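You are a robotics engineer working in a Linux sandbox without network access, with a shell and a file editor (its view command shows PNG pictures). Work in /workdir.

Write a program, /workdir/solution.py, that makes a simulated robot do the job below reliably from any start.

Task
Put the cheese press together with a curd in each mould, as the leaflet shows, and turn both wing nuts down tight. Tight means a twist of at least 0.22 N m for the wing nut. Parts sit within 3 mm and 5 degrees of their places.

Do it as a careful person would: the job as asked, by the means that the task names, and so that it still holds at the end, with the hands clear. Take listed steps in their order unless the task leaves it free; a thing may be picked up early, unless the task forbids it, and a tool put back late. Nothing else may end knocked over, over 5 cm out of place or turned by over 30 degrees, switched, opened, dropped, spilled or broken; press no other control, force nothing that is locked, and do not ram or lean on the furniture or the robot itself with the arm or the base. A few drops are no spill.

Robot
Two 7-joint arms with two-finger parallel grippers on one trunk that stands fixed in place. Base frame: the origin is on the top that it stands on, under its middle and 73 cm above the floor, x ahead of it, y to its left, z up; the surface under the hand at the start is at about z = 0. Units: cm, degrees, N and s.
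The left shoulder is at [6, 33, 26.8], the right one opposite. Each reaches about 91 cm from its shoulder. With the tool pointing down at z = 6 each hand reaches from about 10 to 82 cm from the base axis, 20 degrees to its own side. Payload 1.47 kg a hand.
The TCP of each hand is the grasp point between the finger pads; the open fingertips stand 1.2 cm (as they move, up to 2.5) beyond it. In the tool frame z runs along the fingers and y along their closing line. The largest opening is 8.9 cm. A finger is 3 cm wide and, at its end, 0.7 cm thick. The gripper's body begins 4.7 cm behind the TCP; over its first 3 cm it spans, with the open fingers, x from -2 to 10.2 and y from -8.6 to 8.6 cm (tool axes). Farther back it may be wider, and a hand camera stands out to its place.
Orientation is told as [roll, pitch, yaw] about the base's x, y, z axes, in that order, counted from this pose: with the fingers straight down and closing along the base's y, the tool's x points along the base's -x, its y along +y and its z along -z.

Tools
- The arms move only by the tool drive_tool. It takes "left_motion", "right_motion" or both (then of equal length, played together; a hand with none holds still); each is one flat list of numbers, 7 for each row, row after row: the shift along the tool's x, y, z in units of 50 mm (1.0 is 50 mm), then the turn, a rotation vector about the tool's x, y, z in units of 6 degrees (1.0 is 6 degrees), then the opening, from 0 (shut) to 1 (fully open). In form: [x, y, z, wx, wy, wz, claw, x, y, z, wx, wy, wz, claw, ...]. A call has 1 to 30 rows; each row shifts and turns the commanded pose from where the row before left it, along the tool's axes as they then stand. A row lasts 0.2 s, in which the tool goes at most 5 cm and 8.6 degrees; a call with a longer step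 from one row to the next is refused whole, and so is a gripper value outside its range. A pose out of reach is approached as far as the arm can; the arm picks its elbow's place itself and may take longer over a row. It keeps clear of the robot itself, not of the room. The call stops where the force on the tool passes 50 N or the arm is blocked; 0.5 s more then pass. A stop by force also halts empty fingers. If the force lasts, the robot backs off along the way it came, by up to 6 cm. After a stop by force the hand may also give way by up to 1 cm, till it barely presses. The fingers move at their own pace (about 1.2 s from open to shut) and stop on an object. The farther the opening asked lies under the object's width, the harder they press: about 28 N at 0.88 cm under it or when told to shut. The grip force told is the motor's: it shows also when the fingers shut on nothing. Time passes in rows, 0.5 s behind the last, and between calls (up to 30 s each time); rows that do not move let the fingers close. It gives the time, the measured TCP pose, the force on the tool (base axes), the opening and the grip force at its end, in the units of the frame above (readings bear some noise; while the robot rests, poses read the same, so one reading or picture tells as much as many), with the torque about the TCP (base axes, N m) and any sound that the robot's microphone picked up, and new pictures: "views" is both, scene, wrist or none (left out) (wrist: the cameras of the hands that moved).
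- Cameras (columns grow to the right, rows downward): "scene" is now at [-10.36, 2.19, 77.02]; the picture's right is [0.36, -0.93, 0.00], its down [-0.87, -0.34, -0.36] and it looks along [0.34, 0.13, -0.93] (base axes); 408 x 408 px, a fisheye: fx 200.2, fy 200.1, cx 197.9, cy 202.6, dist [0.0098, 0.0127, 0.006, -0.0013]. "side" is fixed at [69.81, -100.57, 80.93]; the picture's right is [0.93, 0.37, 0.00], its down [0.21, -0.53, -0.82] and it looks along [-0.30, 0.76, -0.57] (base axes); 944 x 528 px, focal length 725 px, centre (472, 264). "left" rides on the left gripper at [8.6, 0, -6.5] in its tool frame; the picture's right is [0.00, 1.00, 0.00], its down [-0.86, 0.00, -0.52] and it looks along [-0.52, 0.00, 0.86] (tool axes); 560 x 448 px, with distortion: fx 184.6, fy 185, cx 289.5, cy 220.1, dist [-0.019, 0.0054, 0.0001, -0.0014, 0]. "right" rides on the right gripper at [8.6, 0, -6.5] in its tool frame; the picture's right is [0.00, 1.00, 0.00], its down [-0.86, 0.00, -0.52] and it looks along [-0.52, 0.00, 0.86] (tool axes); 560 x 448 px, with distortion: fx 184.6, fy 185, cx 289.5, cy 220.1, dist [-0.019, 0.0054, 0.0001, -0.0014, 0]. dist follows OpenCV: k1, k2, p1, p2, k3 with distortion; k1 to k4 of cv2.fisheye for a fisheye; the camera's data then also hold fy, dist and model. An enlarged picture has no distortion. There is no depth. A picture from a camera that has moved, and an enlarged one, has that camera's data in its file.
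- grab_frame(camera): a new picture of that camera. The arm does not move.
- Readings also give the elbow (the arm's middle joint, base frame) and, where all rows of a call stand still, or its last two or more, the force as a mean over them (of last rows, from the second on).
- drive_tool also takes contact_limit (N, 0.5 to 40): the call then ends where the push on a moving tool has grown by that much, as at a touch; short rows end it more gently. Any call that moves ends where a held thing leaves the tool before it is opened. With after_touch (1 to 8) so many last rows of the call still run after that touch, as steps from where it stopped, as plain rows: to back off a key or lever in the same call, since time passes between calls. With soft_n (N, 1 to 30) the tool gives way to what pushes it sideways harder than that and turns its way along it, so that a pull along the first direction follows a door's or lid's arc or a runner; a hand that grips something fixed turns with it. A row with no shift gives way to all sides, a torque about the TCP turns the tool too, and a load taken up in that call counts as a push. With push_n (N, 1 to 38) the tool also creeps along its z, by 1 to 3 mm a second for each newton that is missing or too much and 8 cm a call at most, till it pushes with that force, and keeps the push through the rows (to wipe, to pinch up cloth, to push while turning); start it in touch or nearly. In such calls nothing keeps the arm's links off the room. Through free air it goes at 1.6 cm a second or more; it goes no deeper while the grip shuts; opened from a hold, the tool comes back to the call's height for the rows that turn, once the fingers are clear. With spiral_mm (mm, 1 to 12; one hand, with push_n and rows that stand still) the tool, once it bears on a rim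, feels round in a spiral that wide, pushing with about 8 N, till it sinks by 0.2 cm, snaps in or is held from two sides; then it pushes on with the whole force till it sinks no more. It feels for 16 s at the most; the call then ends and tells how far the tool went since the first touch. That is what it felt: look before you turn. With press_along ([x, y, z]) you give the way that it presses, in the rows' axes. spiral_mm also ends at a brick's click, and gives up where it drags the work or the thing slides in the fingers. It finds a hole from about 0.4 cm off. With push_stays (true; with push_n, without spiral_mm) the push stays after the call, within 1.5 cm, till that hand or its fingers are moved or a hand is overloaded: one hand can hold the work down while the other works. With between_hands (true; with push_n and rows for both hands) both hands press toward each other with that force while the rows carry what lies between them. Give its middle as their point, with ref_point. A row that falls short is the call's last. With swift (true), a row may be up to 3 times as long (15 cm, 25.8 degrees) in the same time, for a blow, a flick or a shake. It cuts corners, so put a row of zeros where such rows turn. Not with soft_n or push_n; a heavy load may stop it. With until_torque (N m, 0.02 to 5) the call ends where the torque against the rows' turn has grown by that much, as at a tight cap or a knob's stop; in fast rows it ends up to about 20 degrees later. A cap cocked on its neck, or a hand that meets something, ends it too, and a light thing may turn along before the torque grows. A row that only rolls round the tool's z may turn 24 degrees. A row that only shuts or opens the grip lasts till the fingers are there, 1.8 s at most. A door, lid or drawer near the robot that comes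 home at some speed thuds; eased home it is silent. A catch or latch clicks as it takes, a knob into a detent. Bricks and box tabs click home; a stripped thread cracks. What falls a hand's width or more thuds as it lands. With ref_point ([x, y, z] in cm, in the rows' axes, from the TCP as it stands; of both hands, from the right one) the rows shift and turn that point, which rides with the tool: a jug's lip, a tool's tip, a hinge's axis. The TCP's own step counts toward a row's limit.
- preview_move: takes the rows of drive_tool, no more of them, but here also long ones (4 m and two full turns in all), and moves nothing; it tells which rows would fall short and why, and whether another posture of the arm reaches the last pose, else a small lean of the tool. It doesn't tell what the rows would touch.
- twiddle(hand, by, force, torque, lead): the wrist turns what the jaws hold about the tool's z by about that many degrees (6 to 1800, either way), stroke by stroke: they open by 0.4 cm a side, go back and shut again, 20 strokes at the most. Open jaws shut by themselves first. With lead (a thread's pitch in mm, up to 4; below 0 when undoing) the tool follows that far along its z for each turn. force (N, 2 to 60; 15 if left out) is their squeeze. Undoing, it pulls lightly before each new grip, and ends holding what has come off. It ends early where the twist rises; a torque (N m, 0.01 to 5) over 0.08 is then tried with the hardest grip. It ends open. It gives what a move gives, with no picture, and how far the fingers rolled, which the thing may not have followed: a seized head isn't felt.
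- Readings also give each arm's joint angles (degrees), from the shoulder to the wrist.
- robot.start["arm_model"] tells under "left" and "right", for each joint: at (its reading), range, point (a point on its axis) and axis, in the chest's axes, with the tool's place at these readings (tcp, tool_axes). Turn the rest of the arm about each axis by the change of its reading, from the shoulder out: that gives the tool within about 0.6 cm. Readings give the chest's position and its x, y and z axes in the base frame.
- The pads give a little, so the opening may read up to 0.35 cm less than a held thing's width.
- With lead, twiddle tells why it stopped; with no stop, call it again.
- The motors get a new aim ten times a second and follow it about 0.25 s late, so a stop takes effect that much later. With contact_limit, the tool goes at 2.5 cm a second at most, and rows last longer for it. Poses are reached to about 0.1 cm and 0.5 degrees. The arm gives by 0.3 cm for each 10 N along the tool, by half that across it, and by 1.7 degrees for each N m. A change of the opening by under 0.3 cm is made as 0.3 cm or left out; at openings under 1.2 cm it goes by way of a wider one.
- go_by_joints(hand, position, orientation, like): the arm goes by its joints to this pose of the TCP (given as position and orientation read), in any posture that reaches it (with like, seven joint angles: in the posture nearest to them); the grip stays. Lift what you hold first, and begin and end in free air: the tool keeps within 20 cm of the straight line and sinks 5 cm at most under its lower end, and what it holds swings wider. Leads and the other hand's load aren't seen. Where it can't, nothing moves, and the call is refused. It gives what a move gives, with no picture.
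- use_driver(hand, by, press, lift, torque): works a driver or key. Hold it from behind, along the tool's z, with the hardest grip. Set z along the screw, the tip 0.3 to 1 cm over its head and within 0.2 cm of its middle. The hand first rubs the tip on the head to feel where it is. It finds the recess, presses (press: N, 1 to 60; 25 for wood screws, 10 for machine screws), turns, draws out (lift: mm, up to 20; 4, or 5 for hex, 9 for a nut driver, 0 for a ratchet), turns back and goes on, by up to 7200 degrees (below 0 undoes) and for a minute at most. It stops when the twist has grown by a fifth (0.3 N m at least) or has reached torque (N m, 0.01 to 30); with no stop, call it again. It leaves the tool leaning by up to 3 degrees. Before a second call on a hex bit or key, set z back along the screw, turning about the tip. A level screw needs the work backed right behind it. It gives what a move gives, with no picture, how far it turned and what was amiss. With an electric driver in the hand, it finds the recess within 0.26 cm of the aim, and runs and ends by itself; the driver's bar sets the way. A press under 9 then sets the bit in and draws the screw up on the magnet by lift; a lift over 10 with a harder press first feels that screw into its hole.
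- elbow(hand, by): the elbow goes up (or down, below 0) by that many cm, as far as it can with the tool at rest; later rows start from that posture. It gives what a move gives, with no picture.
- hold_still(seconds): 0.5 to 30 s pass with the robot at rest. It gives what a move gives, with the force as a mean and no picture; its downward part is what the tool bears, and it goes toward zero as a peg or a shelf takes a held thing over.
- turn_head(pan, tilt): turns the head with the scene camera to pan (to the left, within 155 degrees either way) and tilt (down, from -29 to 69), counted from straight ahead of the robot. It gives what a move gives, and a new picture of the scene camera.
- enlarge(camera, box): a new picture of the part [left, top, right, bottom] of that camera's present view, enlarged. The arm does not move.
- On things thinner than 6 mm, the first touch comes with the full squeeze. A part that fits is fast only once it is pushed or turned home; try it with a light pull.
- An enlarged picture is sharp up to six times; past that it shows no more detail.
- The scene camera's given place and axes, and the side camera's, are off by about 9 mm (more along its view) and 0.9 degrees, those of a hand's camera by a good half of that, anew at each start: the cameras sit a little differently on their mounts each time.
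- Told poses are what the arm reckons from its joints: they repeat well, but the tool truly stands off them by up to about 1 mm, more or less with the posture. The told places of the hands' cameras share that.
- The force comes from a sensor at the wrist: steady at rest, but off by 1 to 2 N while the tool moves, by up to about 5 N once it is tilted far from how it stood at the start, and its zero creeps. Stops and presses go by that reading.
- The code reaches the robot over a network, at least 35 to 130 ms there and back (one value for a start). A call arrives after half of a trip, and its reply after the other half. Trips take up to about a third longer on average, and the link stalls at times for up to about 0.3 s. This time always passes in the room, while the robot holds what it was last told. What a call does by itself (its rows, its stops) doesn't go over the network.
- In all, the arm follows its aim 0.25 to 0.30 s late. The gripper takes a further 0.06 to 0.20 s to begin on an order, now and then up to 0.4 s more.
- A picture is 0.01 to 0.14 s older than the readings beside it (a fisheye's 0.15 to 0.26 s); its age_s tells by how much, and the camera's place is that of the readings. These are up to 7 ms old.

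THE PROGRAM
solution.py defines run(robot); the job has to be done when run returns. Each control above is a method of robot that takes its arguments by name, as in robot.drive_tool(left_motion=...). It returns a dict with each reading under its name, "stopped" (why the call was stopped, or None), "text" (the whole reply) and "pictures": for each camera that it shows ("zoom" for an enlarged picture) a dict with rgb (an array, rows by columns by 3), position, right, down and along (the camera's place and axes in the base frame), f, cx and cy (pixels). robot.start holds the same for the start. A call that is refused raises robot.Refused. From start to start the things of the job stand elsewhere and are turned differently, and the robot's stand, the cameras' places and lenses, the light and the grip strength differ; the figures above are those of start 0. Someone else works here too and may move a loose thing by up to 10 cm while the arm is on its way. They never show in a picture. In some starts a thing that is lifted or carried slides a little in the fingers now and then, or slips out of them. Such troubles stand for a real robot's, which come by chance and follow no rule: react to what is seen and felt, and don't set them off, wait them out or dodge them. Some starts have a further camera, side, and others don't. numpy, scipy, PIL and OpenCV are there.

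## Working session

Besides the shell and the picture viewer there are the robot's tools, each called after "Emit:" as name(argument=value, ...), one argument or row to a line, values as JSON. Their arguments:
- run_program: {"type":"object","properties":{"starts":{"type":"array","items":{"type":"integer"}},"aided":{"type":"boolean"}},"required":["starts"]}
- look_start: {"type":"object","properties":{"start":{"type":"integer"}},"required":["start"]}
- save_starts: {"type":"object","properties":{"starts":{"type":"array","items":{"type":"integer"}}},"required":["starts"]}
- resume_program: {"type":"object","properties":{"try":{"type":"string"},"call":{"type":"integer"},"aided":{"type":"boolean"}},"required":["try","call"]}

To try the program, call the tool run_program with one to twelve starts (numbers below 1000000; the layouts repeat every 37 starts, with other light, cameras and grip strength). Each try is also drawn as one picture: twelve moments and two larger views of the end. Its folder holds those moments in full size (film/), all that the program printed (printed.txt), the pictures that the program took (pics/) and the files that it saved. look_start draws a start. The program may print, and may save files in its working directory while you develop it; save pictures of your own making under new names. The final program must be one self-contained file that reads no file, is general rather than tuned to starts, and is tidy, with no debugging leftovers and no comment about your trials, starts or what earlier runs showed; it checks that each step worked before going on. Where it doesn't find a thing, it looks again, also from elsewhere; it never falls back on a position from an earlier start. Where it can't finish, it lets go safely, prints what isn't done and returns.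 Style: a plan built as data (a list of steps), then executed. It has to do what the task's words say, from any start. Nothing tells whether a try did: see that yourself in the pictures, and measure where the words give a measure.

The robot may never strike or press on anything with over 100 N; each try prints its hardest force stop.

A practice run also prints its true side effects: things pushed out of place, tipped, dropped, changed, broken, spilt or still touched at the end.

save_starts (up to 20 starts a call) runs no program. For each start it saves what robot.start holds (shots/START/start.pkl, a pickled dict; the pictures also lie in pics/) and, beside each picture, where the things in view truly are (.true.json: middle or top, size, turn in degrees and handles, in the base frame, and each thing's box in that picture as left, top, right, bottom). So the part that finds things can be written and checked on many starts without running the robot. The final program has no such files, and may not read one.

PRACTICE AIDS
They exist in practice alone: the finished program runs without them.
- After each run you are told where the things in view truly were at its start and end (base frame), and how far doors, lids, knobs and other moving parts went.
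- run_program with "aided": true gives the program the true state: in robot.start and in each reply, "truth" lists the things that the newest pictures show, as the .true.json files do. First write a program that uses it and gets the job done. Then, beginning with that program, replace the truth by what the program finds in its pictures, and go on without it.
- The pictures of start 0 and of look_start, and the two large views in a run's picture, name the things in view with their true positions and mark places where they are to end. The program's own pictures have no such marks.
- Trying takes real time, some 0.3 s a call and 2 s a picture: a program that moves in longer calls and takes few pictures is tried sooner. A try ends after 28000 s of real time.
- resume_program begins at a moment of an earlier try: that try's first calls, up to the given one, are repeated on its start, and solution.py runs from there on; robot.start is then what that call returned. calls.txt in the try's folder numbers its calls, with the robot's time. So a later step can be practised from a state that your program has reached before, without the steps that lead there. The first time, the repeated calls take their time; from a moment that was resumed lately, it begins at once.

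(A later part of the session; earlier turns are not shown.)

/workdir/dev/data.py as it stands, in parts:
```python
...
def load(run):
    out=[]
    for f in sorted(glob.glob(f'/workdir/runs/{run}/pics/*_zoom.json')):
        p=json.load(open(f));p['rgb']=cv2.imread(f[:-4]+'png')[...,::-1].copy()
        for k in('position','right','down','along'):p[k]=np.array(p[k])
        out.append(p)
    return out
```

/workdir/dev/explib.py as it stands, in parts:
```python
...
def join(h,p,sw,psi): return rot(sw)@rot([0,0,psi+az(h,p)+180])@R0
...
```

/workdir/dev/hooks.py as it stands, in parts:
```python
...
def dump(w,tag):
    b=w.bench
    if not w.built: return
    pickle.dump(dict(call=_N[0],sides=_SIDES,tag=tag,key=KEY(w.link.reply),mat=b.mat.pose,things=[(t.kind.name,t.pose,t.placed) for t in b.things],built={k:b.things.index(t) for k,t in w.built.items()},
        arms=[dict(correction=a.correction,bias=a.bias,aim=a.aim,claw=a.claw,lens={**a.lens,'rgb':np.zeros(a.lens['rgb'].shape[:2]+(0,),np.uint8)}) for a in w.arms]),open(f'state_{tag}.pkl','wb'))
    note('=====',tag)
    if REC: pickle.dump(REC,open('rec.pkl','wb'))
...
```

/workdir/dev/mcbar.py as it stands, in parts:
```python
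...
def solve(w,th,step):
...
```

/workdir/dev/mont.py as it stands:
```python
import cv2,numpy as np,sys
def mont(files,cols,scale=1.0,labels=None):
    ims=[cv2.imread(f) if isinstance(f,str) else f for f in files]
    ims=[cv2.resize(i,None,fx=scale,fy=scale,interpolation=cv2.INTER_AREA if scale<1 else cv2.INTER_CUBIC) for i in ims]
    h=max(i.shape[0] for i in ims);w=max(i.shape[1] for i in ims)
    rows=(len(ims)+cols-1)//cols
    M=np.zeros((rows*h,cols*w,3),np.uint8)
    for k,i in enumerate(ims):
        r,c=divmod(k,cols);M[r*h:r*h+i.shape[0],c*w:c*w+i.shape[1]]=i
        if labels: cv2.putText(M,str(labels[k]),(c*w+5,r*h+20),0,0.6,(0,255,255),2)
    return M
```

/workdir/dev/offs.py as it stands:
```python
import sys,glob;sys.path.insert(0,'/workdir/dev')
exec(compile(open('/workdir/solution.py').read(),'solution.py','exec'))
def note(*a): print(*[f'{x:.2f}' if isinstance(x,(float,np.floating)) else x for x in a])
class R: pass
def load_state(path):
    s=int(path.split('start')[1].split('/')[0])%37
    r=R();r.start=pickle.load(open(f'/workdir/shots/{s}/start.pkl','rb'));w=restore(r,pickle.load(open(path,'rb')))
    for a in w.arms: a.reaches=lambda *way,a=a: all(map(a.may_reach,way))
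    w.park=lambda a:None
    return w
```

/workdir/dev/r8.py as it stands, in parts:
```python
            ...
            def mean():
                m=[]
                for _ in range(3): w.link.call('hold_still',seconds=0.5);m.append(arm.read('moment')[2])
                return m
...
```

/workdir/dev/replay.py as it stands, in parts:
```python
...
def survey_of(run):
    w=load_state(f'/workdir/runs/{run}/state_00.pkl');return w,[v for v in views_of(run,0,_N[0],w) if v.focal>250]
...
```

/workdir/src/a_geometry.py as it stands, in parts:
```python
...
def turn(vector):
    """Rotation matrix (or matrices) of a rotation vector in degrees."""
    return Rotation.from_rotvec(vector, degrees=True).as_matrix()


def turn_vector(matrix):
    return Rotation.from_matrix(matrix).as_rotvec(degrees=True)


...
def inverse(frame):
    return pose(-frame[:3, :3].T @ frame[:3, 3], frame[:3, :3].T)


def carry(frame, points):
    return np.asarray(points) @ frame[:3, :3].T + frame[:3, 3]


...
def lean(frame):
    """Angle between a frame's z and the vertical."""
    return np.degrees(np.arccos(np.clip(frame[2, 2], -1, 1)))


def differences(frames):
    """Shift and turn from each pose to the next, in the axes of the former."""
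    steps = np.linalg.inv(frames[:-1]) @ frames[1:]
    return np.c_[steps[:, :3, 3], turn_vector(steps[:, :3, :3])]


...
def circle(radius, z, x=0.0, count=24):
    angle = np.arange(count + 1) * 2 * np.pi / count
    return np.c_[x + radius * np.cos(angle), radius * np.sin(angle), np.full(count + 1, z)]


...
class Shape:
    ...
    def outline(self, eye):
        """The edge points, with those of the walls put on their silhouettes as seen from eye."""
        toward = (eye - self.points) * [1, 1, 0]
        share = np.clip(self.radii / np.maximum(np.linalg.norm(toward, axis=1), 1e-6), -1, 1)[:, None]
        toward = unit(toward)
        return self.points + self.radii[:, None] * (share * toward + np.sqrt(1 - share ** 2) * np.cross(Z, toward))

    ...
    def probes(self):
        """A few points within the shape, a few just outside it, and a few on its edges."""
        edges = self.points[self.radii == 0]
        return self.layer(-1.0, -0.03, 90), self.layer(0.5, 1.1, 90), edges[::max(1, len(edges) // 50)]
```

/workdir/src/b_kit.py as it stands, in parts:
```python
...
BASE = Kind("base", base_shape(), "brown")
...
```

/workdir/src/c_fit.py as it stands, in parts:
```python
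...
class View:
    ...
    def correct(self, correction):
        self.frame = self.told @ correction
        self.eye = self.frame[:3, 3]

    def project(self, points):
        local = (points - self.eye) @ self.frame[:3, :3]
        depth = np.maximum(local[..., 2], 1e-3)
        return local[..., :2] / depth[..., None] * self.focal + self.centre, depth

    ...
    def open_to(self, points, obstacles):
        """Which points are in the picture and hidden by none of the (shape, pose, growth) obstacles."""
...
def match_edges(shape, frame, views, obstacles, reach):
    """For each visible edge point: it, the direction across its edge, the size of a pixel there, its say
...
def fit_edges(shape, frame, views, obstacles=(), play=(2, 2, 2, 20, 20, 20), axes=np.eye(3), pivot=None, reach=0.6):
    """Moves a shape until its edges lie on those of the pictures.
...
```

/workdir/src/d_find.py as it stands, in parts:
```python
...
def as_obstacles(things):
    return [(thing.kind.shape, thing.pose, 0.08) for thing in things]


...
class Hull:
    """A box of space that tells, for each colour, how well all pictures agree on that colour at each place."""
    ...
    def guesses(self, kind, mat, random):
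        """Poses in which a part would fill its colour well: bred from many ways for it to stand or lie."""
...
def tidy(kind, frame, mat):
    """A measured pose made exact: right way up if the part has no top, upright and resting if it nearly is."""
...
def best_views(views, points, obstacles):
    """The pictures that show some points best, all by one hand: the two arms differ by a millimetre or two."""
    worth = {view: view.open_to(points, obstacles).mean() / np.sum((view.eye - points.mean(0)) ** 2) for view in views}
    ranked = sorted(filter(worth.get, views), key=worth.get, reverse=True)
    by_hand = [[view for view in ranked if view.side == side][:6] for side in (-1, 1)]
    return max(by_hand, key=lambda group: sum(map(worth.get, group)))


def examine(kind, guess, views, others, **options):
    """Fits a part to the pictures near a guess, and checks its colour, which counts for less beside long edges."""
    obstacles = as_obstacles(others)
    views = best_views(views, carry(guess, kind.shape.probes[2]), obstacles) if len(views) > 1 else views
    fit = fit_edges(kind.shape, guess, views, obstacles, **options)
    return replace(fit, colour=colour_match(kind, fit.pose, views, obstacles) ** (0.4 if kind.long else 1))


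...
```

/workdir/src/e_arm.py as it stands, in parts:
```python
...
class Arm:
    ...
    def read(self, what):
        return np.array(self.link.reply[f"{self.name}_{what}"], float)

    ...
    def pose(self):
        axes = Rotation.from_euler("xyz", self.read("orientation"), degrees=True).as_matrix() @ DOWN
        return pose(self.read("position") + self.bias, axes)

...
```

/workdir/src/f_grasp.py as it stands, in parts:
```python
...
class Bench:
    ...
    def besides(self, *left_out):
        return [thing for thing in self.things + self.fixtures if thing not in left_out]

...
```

```bash
cd /workdir; cat > /tmp/t1.py <<'E'
exec(open('/workdir/dev/replay.py').read())
def note(*a): pass
def DEBUG(kind,rated,g): pass
for run in sys.argv[1:]:
    w,V=survey_of(run);b=w.bench;true=w.built['base'].pose;b.things=[]
    mid=b.mat.pose[:3,3]
    hull=Hull(V,[*(mid[:2]-22),0.2],[*(mid[:2]+22),10],{BASE.colour},b.besides())
    for seed in range(3):
        t=time.time()
        G=hull.guesses(BASE,b.mat,np.random.default_rng(seed+4))
        out=[]
        for g in G:
            f=examine(BASE,g,V,b.besides(),reach=0.8);f2=examine(BASE,f.pose,V,b.besides(),reach=0.8);f3=examine(BASE,tidy(BASE,f.pose,b.mat),V,b.besides(),reach=1.2)
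            out.append(f'{g[:2,3].round(1)} {f.support:.2f}>{f2.support:.2f}/{f3.support:.2f} {f3.pose[:2,3].round(1)}')
        print(run,true[:2,3],round(time.time()-t),'\n   '.join(['']+out))
E
python3 /tmp/t1.py 042_start34; grep -h "detect base" runs/04[2]*/out.txt runs/038*/out.txt runs/03[4-7]*/out.txt| sed 's/  */ /g' | cut -c1-120
```

```text
042_start34 [35.49 -0.63] 4 
   [35.6  4. ] 0.57>0.50/0.57 [35.6  3.7]
   [35.6 -0.4] 0.65>0.65/0.65 [35.5 -0.6]
   [35.7  8.3] 0.45>0.45/0.45 [35.6  8.4]
   [35.5  3.7] 0.49>0.57/0.57 [35.6  3.7]
   [35.6  4.1] 0.29>0.53/0.53 [35.6  4. ]
   [35.3 -2.4] 0.36>0.40/0.43 [35.4 -1.4]
042_start34 [35.49 -0.63] 4 
   [35.6  4. ] 0.57>0.50/0.57 [35.6  3.7]
   [35.6  8.6] 0.45>0.45/0.45 [35.6  8.4]
   [35.6 -0.9] 0.65>0.65/0.65 [35.5 -0.6]
   [35.3 -2.3] 0.30>0.37/0.37 [35.2 -1.5]
   [35.7  4. ] 0.25>0.54/0.55 [35.6  3.7]
   [35.7 -4.7] 0.53>0.53/0.53 [35.5 -3.5]
042_start34 [35.49 -0.63] 4 
   [35.5  4. ] 0.56>0.54/0.57 [35.6  3.7]
   [35.5 -0.8] 0.65>0.65/0.65 [35.5 -0.6]
   [35.7  8.6] 0.45>0.45/0.44 [35.6  8.4]
   [35.5  4. ] 0.50>0.52/0.57 [35.6  3.7]
   [35.4 -4.9] 0.52>0.52/0.53 [35.5 -4.1]
   [35.5  0.2] 0.27>0.27/0.27 [35.1 -0. ]
 105.1 #83 detect base (0.80 n2050 [31 9 1] 0) (0.67 n2051 [31 9 1] 1) (0.52 n2106 [31 12 1] 0) (0.50 n2075 [31 4 1] 0)
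 108.7 #84 detect base (0.82 n1944 [36 4 1] 0) (0.58 n1968 [36 2 1] 0) (0.56 n2022 [36 -1 1] 0) (0.52 n1980 [36 0 1] 0)
 107.3 #84 detect base (0.86 n2069 [36 9 1] 0) (0.60 n2083 [36 8 1] 0) (0.58 n2033 [36 14 1] 0) (0.57 n2062 [36 4 1] 0)
 98.6 #83 detect base (0.85 n2079 [36 9 1] 0) (0.85 n2079 [36 9 1] 0) (0.78 n2072 [36 9 1] 0) (0.59 n2081 [36 4 1] 0)
 102.2 #84 detect base (0.85 n2189 [35 4 1] 0) (0.58 n2039 [36 0 1] 0) (0.55 n2173 [35 9 1] 0) (0.43 n2030 [36 -5 1] 0)
 106.0 #84 detect base (0.80 n2104 [36 4 1] 0) (0.57 n2082 [36 0 1] 0) (0.54 n1898 [36 9 1] 1) (0.43 n2078 [36 -5 1] 0)
 102.9 #83 detect base (0.86 n2069 [36 4 1] 0) (0.86 n2070 [36 4 1] 0) (0.58 n2075 [36 -1 1] 0) (0.56 n1999 [35 9 1] 0)
 103.9 #82 detect base (0.89 n1925 [36 4 1] 0) (0.87 n2066 [36 4 1] 0) (0.58 n2093 [36 -1 1] 0) (0.56 n1992 [35 9 1] 0)
 109.0 #84 detect base (0.57 n2104 [35 -1 1] 0) (0.56 n2171 [36 4 1] 1) (0.45 n2074 [35 -5 1] 0) (0.35 n1913 [36 10 1] 1
 103.8 #82 detect base (0.85 n2178 [35 -6 1] 0) (0.85 n2178 [35 -6 1] 0) (0.60 n2086 [36 -4 1] 0) (0.57 n2126 [ 35 -11 1
 104.9 #83 detect base (0.82 n2003 [35 9 1] 0) (0.82 n2003 [35 9 1] 0) (0.59 n2146 [36 14 1] 0) (0.55 n2049 [35 4 1] 0)
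 98.5 #83 detect base (0.85 n2155 [36 4 1] 0) (0.56 n1980 [36 9 1] 0) (0.48 n2015 [35 -2 1] 0) (0.48 n1913 [36 12 1] 0)
 108.4 #84 detect base (0.86 n2127 [31 -1 1] 0) (0.58 n2122 [31 -6 1] 0) (0.57 n2126 [31 -1 1] 1) (0.47 n2092 [31 -9 1] 
 107.2 #84 detect base (0.79 n2150 [35 4 1] 0) (0.53 n2127 [35 9 1] 0) (0.50 n2017 [36 -2 1] 0) (0.42 n2007 [36 -6 1] 0)
 109.7 #84 detect base (0.86 n1954 [31 -1 1] 0) (0.56 n2111 [31 -6 1] 0) (0.48 n2064 [31 -1 1] 6) (0.45 n1982 [31 -8 1] 
 111.1 #84 detect base (0.80 n1986 [36 4 1] 0) (0.80 n1985 [36 4 1] 0) (0.56 n2041 [36 -1 1] 0) (0.46 n1960 [35 9 1] 1)
 109.7 #84 detect base (0.86 n2115 [36 9 1] 0) (0.85 n2115 [36 9 1] 0) (0.59 n2024 [36 14 1] 0) (0.58 n2135 [36 4 1] 0)
 100.3 #83 detect base (0.86 n2174 [36 -1 1] 0) (0.61 n1931 [36 4 1] 0) (0.61 n1955 [36 1 1] 1) (0.59 n1960 [36 2 1] 0)
 104.1 #84 detect base (0.84 n2050 [36 4 1] 0) (0.84 n2050 [36 4 1] 0) (0.57 n2134 [35 -1 1] 0) (0.53 n2142 [35 9 1] 0)
 97.4 #83 detect base (0.86 n2063 [36 9 1] 0) (0.59 n2071 [36 4 1] 0) (0.55 n2021 [36 14 1] 0) (0.46 n2017 [36 17 1] 1)
 104.4 #84 detect base (0.74 n1966 [35 9 1] 0) (0.65 n2170 [35 9 1] 0) (0.55 n1966 [35 14 1] 0) (0.47 n2101 [35 4 1] 0)
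 107.1 #84 detect base (0.88 n1890 [36 4 1] 0) (0.56 n1957 [36 9 1] 0) (0.46 n2107 [35 -3 1] 0) (0.35 n1931 [35 -8 1] 0)
 107.5 #84 detect base (0.85 n2058 [36 4 1] 0) (0.58 n2105 [36 7 1] 0) (0.54 n2033 [36 9 1] 1) (0.48 n2090 [36 -2 1] 0)
 100.4 #83 detect base (0.88 n1926 [36 4 1] 0) (0.57 n1988 [36 9 1] 0) (0.46 n1929 [36 13 1] 0) (0.42 n1921 [36 4 2] 3)
 85.4 #65 detect base (0.76 n2184 [31 9 1] 0) (0.74 n1894 [31 9 1] 0) (0.48 n2180 [31 4 1] 0) (0.40 n1983 [30 16 1] 0)
 83.5 #64 detect base (0.82 n1934 [35 4 1] 0) (0.78 n1563 [36 4 1] 0) (0.53 n1892 [35 0 1] 0) (0.49 n2206 [35 9 1] 0)
 85.5 #65 detect base (0.76 n1582 [31 -1 1] 0) (0.48 n2167 [30 4 1] 0) (0.47 n1579 [31 -4 1] 1) (0.40 n1752 [31 -8 1] 0)
 87.3 #65 detect base (0.77 n1575 [35 4 1] 0) (0.77 n1581 [35 4 1] 0) (0.49 n1825 [35 9 1] 0) (0.31 n1945 [35 -5 1] 0)
 86.9 #66 detect base (0.82 n1560 [30 4 1] 0) (0.82 n1560 [30 4 1] 0) (0.49 n2156 [31 9 1] 0) (0.48 n1851 [30 -1 1] 1)
 84.9 #65 detect base (0.76 n1959 [35 4 1] 0) (0.47 n1913 [35 9 1] 0) (0.44 n2184 [36 0 1] 0) (0.34 n2058 [36 -5 1] 0)
 82.5 #64 detect base (0.80 n2175 [ 36 -26 1] 0) (0.50 n2172 [ 35 -21 1] 0) (0.48 n2092 [ 36 -31 1] 0) (0.39 n2112 [ 36 
 85.2 #65 detect base (0.79 n1952 [36 4 1] 0) (0.51 n1929 [36 9 1] 0) (0.48 n2124 [36 0 1] 0) (0.48 n2124 [36 0 1] 0)
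 84.3 #65 detect base (0.79 n1866 [35 9 1] 0) (0.79 n1866 [35 9 1] 0) (0.52 n2156 [35 4 1] 0) (0.49 n2212 [35 13 1] 0)
 84.7 #65 detect base (0.81 n1579 [35 4 1] 0) (0.77 n1574 [35 4 1] 0) (0.49 n1902 [36 9 1] 0) (0.43 n2075 [35 -3 1] 0)
 79.8 #64 detect base (0.82 n1971 [36 4 1] 0) (0.36 n1826 [36 -1 1] 2) (0.32 n2141 [35 9 2] 8) (0.27 n1849 [36 4 4] 10)
 82.8 #65 detect base (0.79 n1597 [35 4 1] 0) (0.77 n1597 [35 4 1] 0) (0.51 n2176 [35 -1 1] 0) (0.37 n2108 [35 -5 1] 0)
```

```bash
cd /workdir; ls shots/34/pics; python3 - <<'E'
import json,glob
for f in glob.glob('/workdir/shots/34/pics/*.true.json')[:1]:
    d=json.load(open(f));T=d['things'] if isinstance(d,dict) else d
    for t in T: print(t['name'],t.get('centre'),t.get('yaw'))
E
cat > /tmp/t2.py <<'E'
exec(open('/workdir/dev/replay.py').read())
from mont import mont
w,V=survey_of('042_start34');b=w.bench;P=w.built['base'].pose.copy();b.things=[]
print([a.correction[:3,3] for a in w.arms],[turn_vector(a.correction[:3,:3]) for a in w.arms])
F=[]
for k,y in enumerate((-0.63,4.0)):
    Q=P.copy();Q[1,3]=y
    for side in (1,-1):
        vs=[v for v in V if v.side==side];f=examine(BASE,Q,vs,b.besides(),reach=0.8);print(y,side,f.pose[:3,3],f.support,f.count,lean(f.pose))
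    f=examine(BASE,Q,V,b.besides(),reach=0.8)
    vs=best_views(V,carry(Q,BASE.shape.probes[2]),as_obstacles(b.besides()));print([v.call for v in vs],[round(fit_edges(BASE.shape,f.pose,[v],as_obstacles(b.besides()),play=(.01,)*6,reach=.2).support,2) for v in vs])
    for v in vs[:3]:
        im=v.rgb[...,::-1].copy();p=carry(f.pose,BASE.shape.outline(carry(inverse(f.pose),v.eye)));ok=v.open_to(p,[(BASE.shape,f.pose,-.03)])
        for u in v.project(p[ok])[0]: cv2.circle(im,tuple(np.round(u).astype(int).tolist()),1,(255,0,255),-1)
        cv2.imwrite(f'/tmp/o{len(F)}.png',im);F.append(f'/tmp/o{len(F)}.png')
cv2.imwrite('/tmp/m.jpg',mont(F,3,1.0,['']*6))
E
python3 /tmp/t2.py
```

```text
000_left.json
000_left.png
000_left.true.json
000_right.json
000_right.png
000_right.true.json
000_scene.json
000_scene.png
000_scene.true.json
000_side.json
000_side.png
000_side.true.json
blue whey pan [26.0, 34.5, 2.0] -90.0
mould holder [38.8, 34.5, 2.7] -90.0
cheese mould [15.6, -9.0, 3.3] -17.0
curd round [34.2, -17.0, 3.1] 7.0
wooden plunger [42.7, -17.9, 4.6] 74.0
cheese mould [24.5, -26.5, 4.3] -90.0
curd round [33.2, -26.5, 3.1] -90.0
wooden plunger [41.5, -26.5, 4.6] -90.0
cheese mould [20.5, -37.5, 4.3] 109.0
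curd round [33.2, -35.0, 3.1] -90.0
wooden plunger [40.3, -34.4, 4.6] 38.0
pale guide bar [23.5, 4.0, 1.7] -90.0
dark press bar [47.5, 4.0, 1.9] -90.0
red spacer [48.0, 31.0, 5.0] -90.0
thick washer [48.0, 43.0, 2.1] -90.0
red spacer [48.0, 25.5, 5.0] -90.0
[array([0.38, 0.4 , 0.65]), array([ 0.5 , -0.03, -0.03])] [array([ 0.56, -0.97, -0.3 ]), array([-0.66, -0.38, -0.05])]
-0.63 1 [35.61 -0.88  1.17] 0.4147018988976923 2105 0.6351231361757163
-0.63 -1 [35.49 -0.63  0.97] 0.6475797053890275 2104 0.051894915341121284
[76, 72, 84, 80, 52, 60] [np.float64(0.65), np.float64(0.72), np.float64(0.66), np.float64(0.63), np.float64(0.61), np.float64(0.59)]
4.0 1 [35.61  3.82  1.16] 0.505371640649073 2174 0.44496434323734124
4.0 -1 [35.48  3.98  0.98] 0.9056421716884205 2074 0.11403125162138698
[36, 44, 32, 40, 28, 20] [np.float64(0.55), np.float64(0.73), np.float64(0.46), np.float64(0.65), np.float64(0.38), np.float64(0.63)]
```

View /tmp/m.jpg

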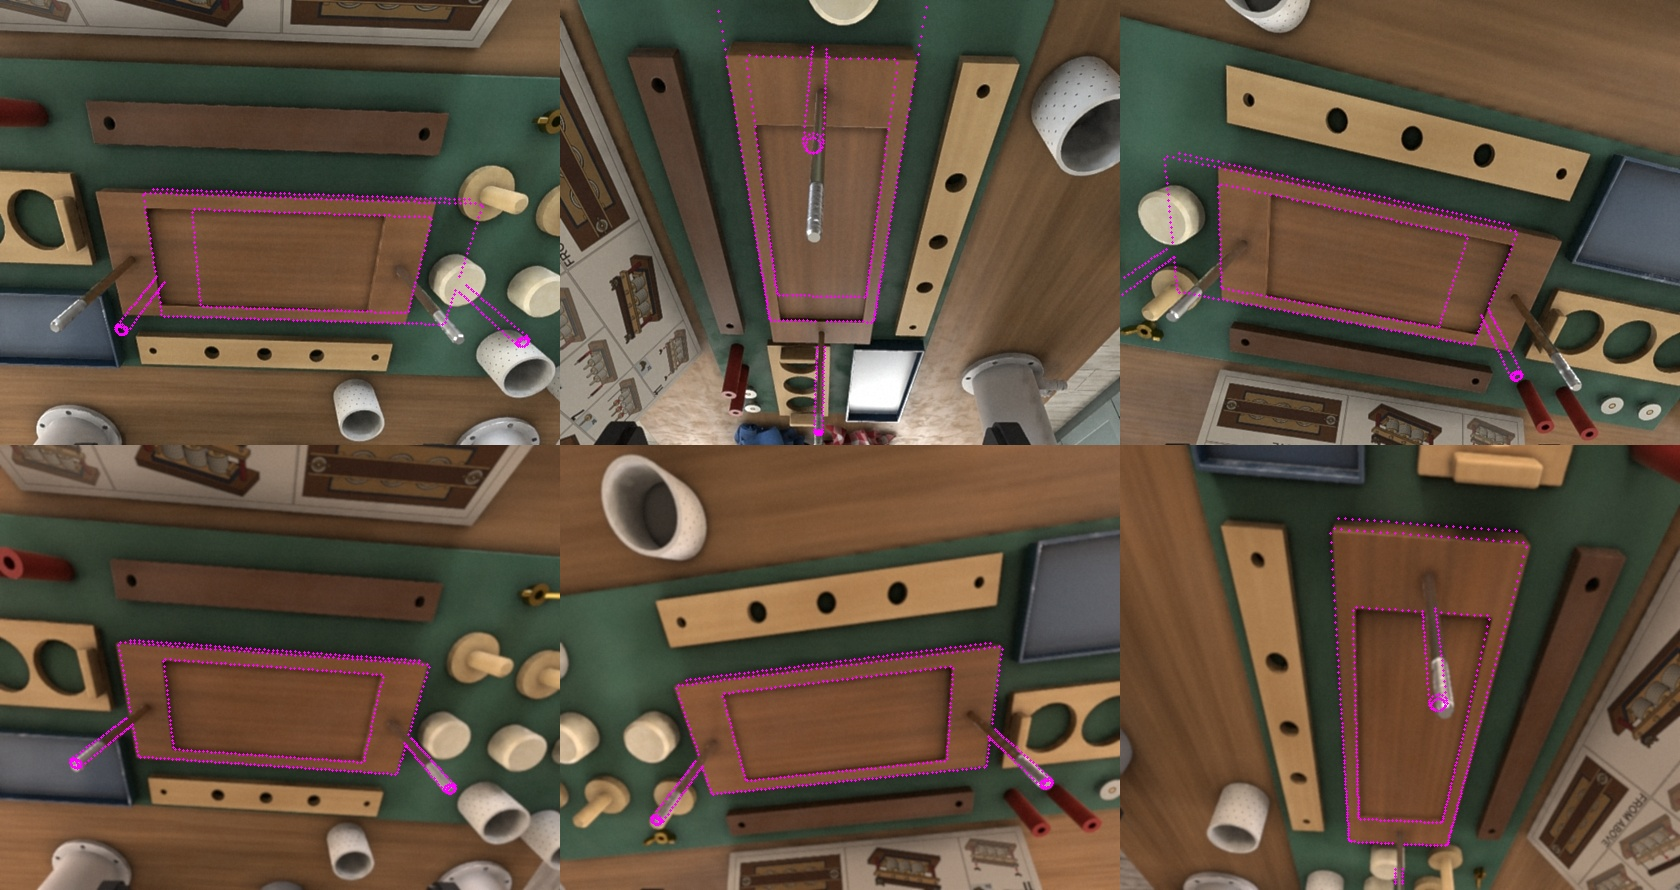

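```bash
cd /workdir; cat dev/bias.py; cat > /tmp/t3.py <<'E'
exec(open('/workdir/dev/replay.py').read())
for run in sys.argv[1:]:
    w,V=survey_of(run);b=w.bench;P=w.built['base'].pose.copy();b.things=[]
    if run=='042_start34': P[1,3]=4
    out=[]
    for a in w.arms:
        vs=[v for v in V if v.side==a.side];f=fit_edges(BASE.shape,P,vs,as_obstacles(b.besides()),reach=0.8)
        sharp=np.mean([cv2.Laplacian(cv2.GaussianBlur(v.rgb,(0,0),1),cv2.CV_32F).std() for v in vs])
        out.append(f'{f.pose[:3,3]} l{lean(f.pose):.1f} s{f.support:.2f} sh{sharp:.1f} c{a.correction[:3,3]}{turn_vector(a.correction[:3,:3])}')
    print(run,*out,flush=True)
E
python3 /tmp/t3.py $(cd runs; ls -d 042* 038*)
```

```text
import pickle,glob,sys,numpy as np,collections
np.set_printoptions(precision=2,suppress=True,linewidth=200)
NAME={'pan':'pan','mould holder':'holder','mould':'cheese mould','plunger':'plunger','guide bar':'guide','press bar':'press bar','spacer':'spacer','curd':'curd','washer':'washer'}
E=collections.defaultdict(list);P=collections.defaultdict(list)
for f in [f for p in sys.argv[1:] for f in glob.glob(f'/workdir/runs/{p}*/rec.pkl')]:
    R=pickle.load(open(f,'rb'));bars=[t['centre'] for t in R[-1]['truth'] if 'press bar' in t['name'] and t['centre'][2]>15]
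    for r in R:
        if r['kind'] not in NAME: continue
        T=[np.array(t['centre']) for t in r['truth'] if NAME[r['kind']] in t['name']];T=[t for t in T if np.linalg.norm(t-r['mid'])<1]
        if T: E[r['kind'],r['tag'],r['side']].append(r['mid']-T[0])
    # where things stood before the guide bar came
    before=[r for r in R if r['kind']=='spacer' and r['tag']=='judged']
    first=[t['centre'] for t in R[0]['truth'] if 'pan' in t['name']]
    if before:
        T=before[-1]['truth'];sp=[t['centre'] for t in T if 'spacer' in t['name'] and 7.3<t['centre'][2]<7.8]
        if len(sp)<2: continue
        c=np.mean(sp,0)[:2];row=[]
        for k in('pan','holder','cheese mould','plunger'):
            for t in T:
                if k in t['name']:
                    d=np.array(t['centre'][:2])-c;d[1]-=6.7*round(d[1]/6.7)
                    if np.abs(d).max()<1: P[k].append(d);row+=[d]*(k=='plunger')
        print(f.split('/')[-2],np.array(row).ravel())
for k in sorted(E): print(k,len(E[k]),np.mean(E[k],0),np.std(E[k],0))
for k in P: print(k,np.mean(P[k],0),np.std(P[k],0))
038_start13 [30.43 -0.99  1.01] l0.0 s0.88 sh5.7 c[ 0.21 -0.73 -0.44][-0.61  0.02  0.35] [30.61 -0.92  0.97] l0.1 s0.90 sh5.1 c[-0.39 -0.07  0.52][-0.29 -0.18  0.1 ]
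038_start17 [35.45  4.03  1.  ] l0.2 s0.80 sh3.4 c[0.16 0.3  0.1 ][-0.18  0.39 -0.34] [35.52  4.17  0.96] l0.1 s0.90 sh4.4 c[-0.31 -0.46 -0.46][-0.21  0.42  0.46]
038_start18 [30.46 -0.83  1.04] l0.2 s0.88 sh4.9 c[-0.44 -0.28 -1.13][ 0.03 -0.14 -0.07] [30.56 -0.99  1.09] l0.1 s0.84 sh4.9 c[-0.04  0.5  -0.1 ][0.94 0.14 0.06]
038_start19 [35.43  4.19  0.98] l0.3 s0.77 sh4.3 c[-0.53  0.78 -0.01][0.39 0.03 0.57] [35.61  3.84  1.  ] l0.2 s0.84 sh4.4 c[-0.31 -0.28  0.29][ 0.48  0.09 -0.06]
038_start21 [35.63  8.99  1.02] l0.1 s0.92 sh4.9 c[-0.25 -0.12 -0.7 ][ 0.55 -0.22  0.13] [35.52  8.89  1.04] l0.1 s0.90 sh4.6 c[0.52 0.07 0.6 ][-0.18 -0.19 -0.09]
038_start22 [35.68 -0.91  1.08] l0.1 s0.91 sh5.6 c[-0.18 -0.62 -0.07][-0.34 -0.14 -0.43] [35.56 -1.09  0.96] l0.1 s0.93 sh6.4 c[ 0.19 -0.38 -0.  ][ 0.04  0.65 -0.41]
038_start23 [35.5   4.01  1.02] l0.2 s0.86 sh4.1 c[0.34 0.36 0.58][-0.26  0.31  0.2 ] [35.38  3.93  0.98] l0.1 s0.88 sh4.1 c[ 0.56 -0.45 -1.28][-0.08 -0.34  0.4 ]
038_start24 [35.64  9.14  0.97] l0.2 s0.86 sh4.0 c[ 0.13  0.45 -1.17][-0.47  0.27 -0.26] [35.66  8.9   1.01] l0.2 s0.90 sh3.9 c[0.08 0.2  0.12][-0.92  0.3   0.24]
038_start25 [35.24  9.07  1.04] l0.2 s0.70 sh4.0 c[-0.17 -0.34  0.12][-0.31 -0.67 -0.36] [35.61  9.09  1.  ] l0.0 s0.92 sh5.1 c[ 0.24  0.31 -0.53][ 0.35 -0.21 -0.41]
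038_start26 [35.56  3.97  1.03] l0.1 s0.90 sh5.0 c[ 0.   -0.37  0.83][ 0.03  0.3  -0.04] [35.38  3.95  1.05] l0.1 s0.85 sh4.5 c[-0.21 -0.46  0.14][-0.43  0.12 -0.  ]
038_start29 [35.54  4.21  0.95] l0.2 s0.87 sh4.9 c[0.33 0.1  1.19][-0.56 -0.29  0.47] [35.52  4.14  1.03] l0.2 s0.84 sh3.2 c[ 0.07  0.57 -0.43][ 0.01 -0.3  -0.19]
038_start6 [35.53  4.1   1.06] l0.1 s0.87 sh3.9 c[ 0.18 -0.23  0.45][-0.56 -0.25  0.06] [35.51  3.86  0.98] l0.2 s0.90 sh4.5 c[ 0.32 -0.43  0.24][-0.59  0.13  0.15]
042_start15 [30.65  9.1   1.04] l0.1 s0.80 sh3.1 c[-0.25 -0.34  0.58][-0.96  0.09  0.19] [30.57  8.74  1.04] l0.2 s0.82 sh4.7 c[-0.45  0.02 -0.17][-0.33 -0.16  0.51]
042_start19 [35.42  4.19  1.01] l0.3 s0.77 sh4.1 c[-0.4   0.81  0.02][ 0.43 -0.13  0.5 ] [35.6   3.86  1.01] l0.2 s0.85 sh4.3 c[-0.31 -0.28  0.23][ 0.48  0.12 -0.14]
042_start21 [35.62  8.99  1.04] l0.1 s0.92 sh5.0 c[-0.25 -0.17 -0.74][ 0.47 -0.22  0.19] [35.51  8.9   0.99] l0.1 s0.90 sh4.6 c[ 0.55 -0.    0.62][-0.22 -0.21 -0.13]
042_start24 [35.63  9.13  0.99] l0.2 s0.81 sh3.9 c[ 0.24  0.65 -1.18][-0.23  0.14 -0.25] [35.67  8.91  1.01] l0.2 s0.90 sh4.0 c[0.11 0.16 0.12][-0.97  0.24  0.29]
042_start28 [35.47  4.12  1.06] l0.1 s0.86 sh3.9 c[-0.13 -0.32  0.07][-0.23 -0.23  0.07] [35.68  4.11  1.04] l0.2 s0.91 sh5.5 c[ 0.   -0.6  -1.11][0.12 0.06 0.45]
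042_start29 [35.56  4.21  0.93] l0.3 s0.82 sh4.9 c[ 0.05 -0.01  1.21][-0.68  0.07  0.44] [35.55  4.14  1.  ] l0.2 s0.83 sh3.3 c[ 0.17  0.58 -0.48][ 0.02 -0.44 -0.15]
042_start32 [35.44  4.12  1.09] l0.1 s0.86 sh4.0 c[ 0.38 -0.2  -0.59][-0.04 -0.06  0.64] [35.56  4.04  0.96] l0.1 s0.88 sh4.5 c[ 0.05 -0.07 -0.09][-0.08  0.55 -0.63]
042_start33 [35.5   4.16  1.05] l0.0 s0.88 sh4.5 c[ 0.07 -0.45 -0.49][-0.7   0.17  0.75] [35.65  3.96  0.96] l0.0 s0.92 sh4.9 c[-0.1  -0.5   0.15][ 0.14 -0.2   0.41]
042_start34 [35.64  3.78  1.12] l0.6 s0.57 sh3.2 c[0.38 0.4  0.65][ 0.56 -0.97 -0.3 ] [35.49  3.98  0.99] l0.1 s0.90 sh4.8 c[ 0.5  -0.03 -0.03][-0.66 -0.38 -0.05]
042_start35 [35.57 -6.09  1.02] l0.1 s0.90 sh4.7 c[ 1.35 -0.16 -0.04][ 0.02 -0.47  0.24] [35.44 -6.05  1.03] l0.0 s0.90 sh4.2 c[-0.11  0.   -0.33][ 0.29 -0.3   0.34]
042_start36 [35.67  9.01  1.04] l0.1 s0.92 sh5.6 c[-0.07  0.06 -0.51][ 0.2  -0.08 -0.21] [35.45  8.9   1.02] l0.1 s0.85 sh3.2 c[-0.02 -0.35  1.26][0.09 0.52 0.15]
042_start6 [35.53  4.09  1.05] l0.1 s0.88 sh4.1 c[ 0.08 -0.33  0.48][-0.68 -0.12  0.09] [35.5   3.85  1.03] l0.2 s0.90 sh4.6 c[ 0.28 -0.39  0.26][-0.58  0.17  0.12]
```

```bash
cd /workdir; cp -r src src_bak10; cat > /tmp/t4.py <<'E'
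exec(open('/workdir/dev/replay.py').read())
def edge_step(slopes, size, say, offsets, strengths, stiffness, gone, width):
    trust = strengths ** 2 / (strengths ** 2 + 0.35 ** 2)
    step = np.zeros(len(gone))
    for spread in np.linspace(0.6, 0.3, 6) * width:
        misses = offsets - (slopes @ step)[:, None]
        weights = trust * np.sqrt(strengths) * np.exp(-0.5 * (misses / np.hypot(spread, 0.5 * size)[:, None]) ** 2)
        weights = weights * (say / (weights.sum(1) + 0.3) / (0.06 ** 2 + (1.5 * size) ** 2))[:, None]
        step = np.linalg.solve(slopes.T * weights.sum(1) @ slopes + stiffness, slopes.T @ (weights * offsets).sum(1) - stiffness @ gone)
    close = np.abs(offsets - (slopes @ step)[:, None]) < np.hypot(0.05, 0.8 * size)[:, None]
    return step, np.average((trust * close).max(1), weights=say)
def recal(frame, views, correction, obstacles, prior=0.1):
    gone=np.zeros(9);stiffness=np.diag(1/np.r_[[prior]*3,np.radians([prior]*3),1,1,0.05]**2)
    for width in (0.8,0.6,0.4,0.3,0.2,0.12):
        rows=[]
        for view in views:
            view.correct(correction)
            m=match_edges(BASE.shape,frame,[view],obstacles,width)
            if m:
                points,across,*rest=m;R=view.frame[:3,:3]
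                rows.append((np.c_[-across@R,-np.cross(points-view.eye,across)@R,across[:,:2],np.cross(points-frame[:3,3],across)[:,2]],*rest))
        step,support=edge_step(*map(np.concatenate,zip(*rows)),stiffness,gone,width);gone+=step
        correction=correction@pose(step[:3],turn(np.degrees(step[3:6])))
        frame=pose(frame[:3,3]+[*step[6:8],0],turn(Z*np.degrees(step[8]))@frame[:3,:3])
    return correction,frame,support
OUT={}
for run in sys.argv[1:]:
    w,V=survey_of(run);b=w.bench;P=w.built['base'].pose.copy();others=[t for t in b.things if t.kind is not BASE];b.things=[]
    if run=='042_start34': P[1,3]=4
    out=[]
    for a in w.arms:
        vs=[v for v in V if v.side==a.side];OUT[run,a.side]={'old':a.correction}
        for prior in (0.03,0.1,1):
            c,f,s=recal(P,vs,a.correction,as_obstacles(b.besides()),prior);OUT[run,a.side][prior]=c
        d=inverse(a.correction)@c
        out.append(f'{f[:2,3]} s{s:.2f} d{d[:3,3]}{turn_vector(d[:3,:3])}')
    print(run,*out,flush=True)
pickle.dump(OUT,open('/tmp/cal_%s.pkl'%sys.argv[1][:3],'wb'))
E
python3 /tmp/t4.py $(cd runs; ls -d 042*) > /tmp/a.txt & python3 /tmp/t4.py $(cd runs; ls -d 038*) > /tmp/b.txt; wait; cat /tmp/b.txt /tmp/a.txt
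```

```text
038_start13 [30.44 -0.99] s0.89 d[0.02 0.13 0.02][ 0.18 -0.   -0.06] [30.59 -0.91] s0.90 d[-0.06 -0.01 -0.04][-0.04  0.09 -0.04]
038_start17 [35.43  4.02] s0.84 d[0.18 0.04 0.  ][ 0.05 -0.24  0.01] [35.52  4.15] s0.90 d[0.05 0.04 0.03][ 0.03 -0.06 -0.03]
038_start18 [30.45 -0.85] s0.88 d[ 0.08 -0.   -0.04][ 0.01 -0.1   0.01] [30.58 -0.93] s0.90 d[ 0.02 -0.11 -0.16][-0.14 -0.04  0.09]
038_start19 [35.43  4.17] s0.82 d[ 0.31 -0.23  0.01][-0.29 -0.33 -0.2 ] [35.61  3.91] s0.86 d[-0.11  0.06 -0.2 ][0.05 0.16 0.01]
038_start21 [35.62  8.99] s0.92 d[-0.03 -0.09 -0.01][-0.11  0.03  0.02] [35.51  8.91] s0.90 d[ 0.04  0.01 -0.03][ 0.03 -0.01 -0.06]
038_start22 [35.68 -0.93] s0.92 d[-0.02 -0.08 -0.01][-0.05 -0.    0.08] [35.55 -1.11] s0.93 d[-0.01 -0.04  0.05][-0.07  0.01  0.01]
038_start23 [35.51  4.01] s0.85 d[0.04 0.06 0.01][ 0.1  -0.05 -0.04] [35.39  3.93] s0.89 d[0.06 0.12 0.01][ 0.15 -0.06 -0.04]
038_start24 [35.64  9.13] s0.87 d[ 0.15 -0.05 -0.03][-0.07 -0.13 -0.15] [35.65  8.91] s0.90 d[ 0.01 -0.01 -0.03][-0.01 -0.   -0.03]
038_start25 [35.25  9.07] s0.76 d[-0.16  0.34  0.17][0.61 0.15 0.24] [35.61  9.1 ] s0.93 d[-0.01  0.03 -0.05][ 0.02  0.02 -0.03]
038_start26 [35.56  3.95] s0.90 d[ 0.01  0.08 -0.03][ 0.12 -0.02 -0.01] [35.39  3.98] s0.90 d[ 0.    0.16 -0.09][0.22 0.03 0.01]
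038_start29 [35.55  4.19] s0.89 d[ 0.05 -0.1  -0.01][-0.16 -0.04 -0.16] [35.53  4.13] s0.83 d[0.06 0.14 0.02][ 0.2  -0.09 -0.01]
038_start6 [35.54  4.09] s0.89 d[-0.04 -0.06 -0.03][-0.05  0.07 -0.02] [35.51  3.88] s0.90 d[-0.03  0.11 -0.03][ 0.13  0.06 -0.03]
042_start15 [30.66  9.09] s0.81 d[-0.05  0.05 -0.04][ 0.08  0.07 -0.04] [30.54  8.82] s0.85 d[-0.03  0.25 -0.13][ 0.33  0.05 -0.12]
042_start19 [35.44  4.15] s0.82 d[ 0.16 -0.32  0.01][-0.39 -0.12 -0.12] [35.6   3.91] s0.88 d[-0.14  0.04 -0.13][0.04 0.19 0.07]
042_start21 [35.63  9.  ] s0.91 d[-0.03 -0.05  0.03][-0.03  0.06 -0.03] [35.51  8.91] s0.91 d[ 0.01  0.06 -0.05][ 0.06  0.   -0.03]
042_start24 [35.64  9.12] s0.85 d[ 0.05 -0.23 -0.  ][-0.28 -0.01 -0.16] [35.66  8.92] s0.90 d[-0.01  0.04 -0.03][ 0.05  0.01 -0.02]
042_start28 [35.46  4.1 ] s0.86 d[ 0.08 -0.07 -0.04][-0.07 -0.12  0.03] [35.67  4.13] s0.91 d[ 0.02 -0.06 -0.07][-0.08 -0.03 -0.05]
042_start29 [35.54  4.2 ] s0.87 d[ 0.31  0.05 -0.03][ 0.02 -0.39 -0.11] [35.55  4.12] s0.84 d[-0.02  0.13  0.07][ 0.19  0.01 -0.01]
042_start32 [35.45  4.12] s0.87 d[-0.12  0.1   0.  ][0.19 0.14 0.06] [35.57  4.02] s0.89 d[ 0.06 -0.08  0.05][-0.13 -0.11  0.08]
042_start33 [35.5   4.14] s0.89 d[-0.01  0.08 -0.07][0.12 0.02 0.01] [35.65  3.95] s0.92 d[-0.01 -0.02  0.01][-0.04  0.02  0.02]
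042_start34 [35.6   3.79] s0.67 d[-0.53  0.12  0.02][0.26 0.57 0.45] [35.49  3.98] s0.90 d[0.02 0.13 0.02][ 0.17 -0.01 -0.04]
042_start35 [35.57 -6.11] s0.91 d[ 0.05  0.03 -0.06][ 0.03 -0.06  0.  ] [35.43 -6.05] s0.90 d[ 0.02 -0.06  0.02][-0.05 -0.02 -0.03]
042_start36 [35.66  8.98] s0.93 d[-0.01 -0.01 -0.06][ 0.   -0.03  0.08] [35.45  8.91] s0.86 d[ 0.06 -0.07 -0.06][-0.11 -0.07 -0.07]
042_start6 [35.54  4.08] s0.89 d[ 0.08  0.08 -0.05][ 0.12 -0.08 -0.03] [35.5   3.86] s0.90 d[-0.03  0.05 -0.02][ 0.08  0.07 -0.01]
```

```bash
cd /workdir; sed -n '1,/^OUT=/p' /tmp/t4.py > /tmp/cal_lib.py; cat > /tmp/t5.py <<'E'
exec(open('/tmp/cal_lib.py').read())
for run,side in (('042_start34',1),('038_start25',1),('042_start19',1),('042_start15',1)):
    w,V=survey_of(run);b=w.bench;P=w.built['base'].pose.copy();b.things=[]
    if run=='042_start34': P[1,3]=4
    a=w.arms[side<0];vs=[v for v in V if v.side==side];c=a.correction;O=as_obstacles(b.besides())
    print(run,len(vs))
    for it in range(4):
        c,P,s=recal(P,vs,c,O,1);print('  ',P[:2,3],round(s,2),c[:3,3],turn_vector(c[:3,:3]))
    for v in vs:
        v.correct(c);f0=fit_edges(BASE.shape,P,[v],O,play=(.001,)*6,reach=.2);f=fit_edges(BASE.shape,P,[v],O,play=(1,1,1,.01,.01,1),reach=.6)
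        print('    ',v.call,v.eye.round(0),round(v.focal),f.count,round(f0.support,2),round(f.support,2),differences(np.array([P,f.pose]))[0])
E
python3 /tmp/t5.py
```

```text
042_start34 9
   [35.6   3.79] 0.67 [-0.15  0.53  0.66] [ 0.82 -0.4   0.15]
   [35.6   3.79] 0.67 [-0.16  0.53  0.66] [ 0.83 -0.4   0.15]
   [35.6   3.79] 0.67 [-0.16  0.53  0.66] [ 0.82 -0.4   0.15]
   [35.6   3.79] 0.67 [-0.15  0.53  0.66] [ 0.83 -0.4   0.15]
     12 [15. 16. 35.] 382 173 0.67 0.76 [-0.09  0.04  0.05  0.   -0.    0.  ]
     16 [38. 21. 42.] 347 140 0.64 0.9 [ 0.06 -0.15  0.54  0.   -0.   -0.11]
     20 [59. 31. 35.] 333 269 0.57 0.74 [ 0.16  0.11 -0.   -0.    0.   -0.23]
     24 [39. 43. 42.] 334 214 0.71 0.77 [ 0.25 -0.04  0.19 -0.    0.    0.23]
     28 [16. 49. 35.] 361 354 0.64 0.73 [ 0.14  0.01  0.12 -0.   -0.   -0.25]
     32 [33. 28. 35.] 388 352 0.6 0.8 [ 0.08 -0.05  0.3  -0.   -0.    0.03]
     36 [47.  4. 42.] 325 416 0.62 0.71 [ 0.24 -0.02  0.15 -0.    0.   -0.02]
     40 [ 32. -22.  35.] 374 344 0.73 0.78 [0.18 0.   0.19 0.   0.   0.05]
     44 [22.  4. 42.] 355 434 0.79 0.79 [-0.08  0.07  0.1   0.    0.    0.04]
038_start25 9
   [35.25  9.07] 0.76 [-0.34  0.    0.29] [ 0.3  -0.52 -0.12]
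   [35.25  9.07] 0.76 [-0.34  0.    0.29] [ 0.3  -0.52 -0.12]
   [35.25  9.07] 0.76 [-0.34  0.    0.29] [ 0.3  -0.52 -0.12]
   [35.25  9.07] 0.76 [-0.34  0.    0.29] [ 0.3  -0.52 -0.12]
     12 [17. 18. 35.] 326 231 0.87 0.9 [-0.06  0.11 -0.23  0.   -0.    0.15]
     16 [40. 26. 42.] 356 157 0.92 0.93 [ 0.03 -0.    0.13 -0.   -0.   -0.14]
     20 [59. 40. 35.] 344 278 0.8 0.81 [ 0.06 -0.09 -0.06  0.   -0.   -0.02]
     24 [36. 49. 42.] 335 174 0.84 0.86 [ 0.01  0.04 -0.04  0.   -0.    0.13]
     28 [12. 50. 35.] 367 361 0.69 0.85 [ 0.25  0.14 -0.09 -0.   -0.   -0.16]
     32 [30. 33. 35.] 369 367 0.77 0.88 [ 0.17  0.04 -0.01 -0.    0.   -0.08]
     36 [47. 10. 42.] 355 421 0.8 0.89 [-0.13 -0.03 -0.1   0.   -0.   -0.01]
     40 [ 33. -18.  35.] 330 347 0.79 0.93 [-0.28  0.05 -0.12 -0.   -0.    0.02]
     44 [21.  8. 42.] 368 438 0.58 0.85 [-0.05 -0.   -0.26 -0.    0.   -0.02]
042_start19 9
   [35.44  4.15] 0.82 [-0.24  0.49  0.03] [ 0.04 -0.26  0.39]
   [35.44  4.15] 0.82 [-0.24  0.49  0.03] [ 0.04 -0.26  0.39]
   [35.44  4.15] 0.82 [-0.24  0.49  0.03] [ 0.04 -0.26  0.39]
   [35.44  4.15] 0.82 [-0.24  0.49  0.03] [ 0.04 -0.26  0.39]
     12 [15. 16. 35.] 322 222 0.39 0.9 [-0.15  0.09 -0.    0.    0.   -0.11]
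     16 [39. 21. 42.] 391 113 0.8 0.92 [-0.03 -0.08 -0.14 -0.    0.   -0.04]
     20 [60. 33. 35.] 363 240 0.78 0.86 [ 0.11 -0.1  -0.07 -0.    0.   -0.04]
     24 [38. 45. 42.] 343 243 0.88 0.9 [-0.09  0.04  0.12 -0.   -0.   -0.09]
     28 [14. 49. 35.] 385 334 0.83 0.86 [-0.15 -0.11  0.12 -0.   -0.    0.08]
     32 [32. 30. 35.] 344 367 0.92 0.92 [ 0.03 -0.01 -0.09 -0.   -0.   -0.04]
     36 [47.  5. 42.] 374 421 0.9 0.91 [ 0.03 -0.   -0.06 -0.    0.   -0.02]
     40 [ 32. -22.  35.] 366 354 0.93 0.93 [ 0.02  0.02 -0.02 -0.    0.   -0.01]
     44 [22.  5. 42.] 378 437 0.76 0.86 [-0.12 -0.   -0.04  0.    0.   -0.09]
042_start15 9
   [30.66  9.09] 0.81 [-0.3  -0.29  0.53] [-0.88  0.16  0.15]
   [30.66  9.09] 0.81 [-0.3  -0.29  0.53] [-0.88  0.16  0.15]
   [30.66  9.09] 0.81 [-0.3  -0.29  0.53] [-0.88  0.16  0.15]
   [30.66  9.09] 0.81 [-0.3  -0.29  0.53] [-0.88  0.16  0.15]
     11 [22. 28. 41.] 356 163 0.79 0.8 [0.02 0.04 0.02 0.   0.   0.11]
     15 [37. 27. 41.] 356 121 0.82 0.89 [-0.03  0.03  0.1   0.    0.   -0.02]
     19 [55. 43. 35.] 373 217 0.76 0.76 [ 0.   -0.01  0.    0.   -0.    0.1 ]
     23 [32. 51. 41.] 361 174 0.78 0.77 [-0.14  0.04  0.17  0.   -0.    0.17]
     27 [19. 44. 41.] 366 288 0.7 0.7 [-0.07 -0.04  0.08  0.   -0.   -0.01]
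     31 [27. 35. 35.] 385 362 0.84 0.88 [ 0.02  0.02  0.03 -0.   -0.    0.03]
     35 [43. 10. 41.] 362 429 0.83 0.84 [-0.    0.02  0.01 -0.   -0.    0.01]
     39 [ 28. -16.  35.] 326 370 0.89 0.89 [-0.02 -0.02  0.04 -0.   -0.    0.02]
     43 [17. 10. 41.] 374 437 0.84 0.84 [ 0.03 -0.03  0.05  0.   -0.    0.05]
```

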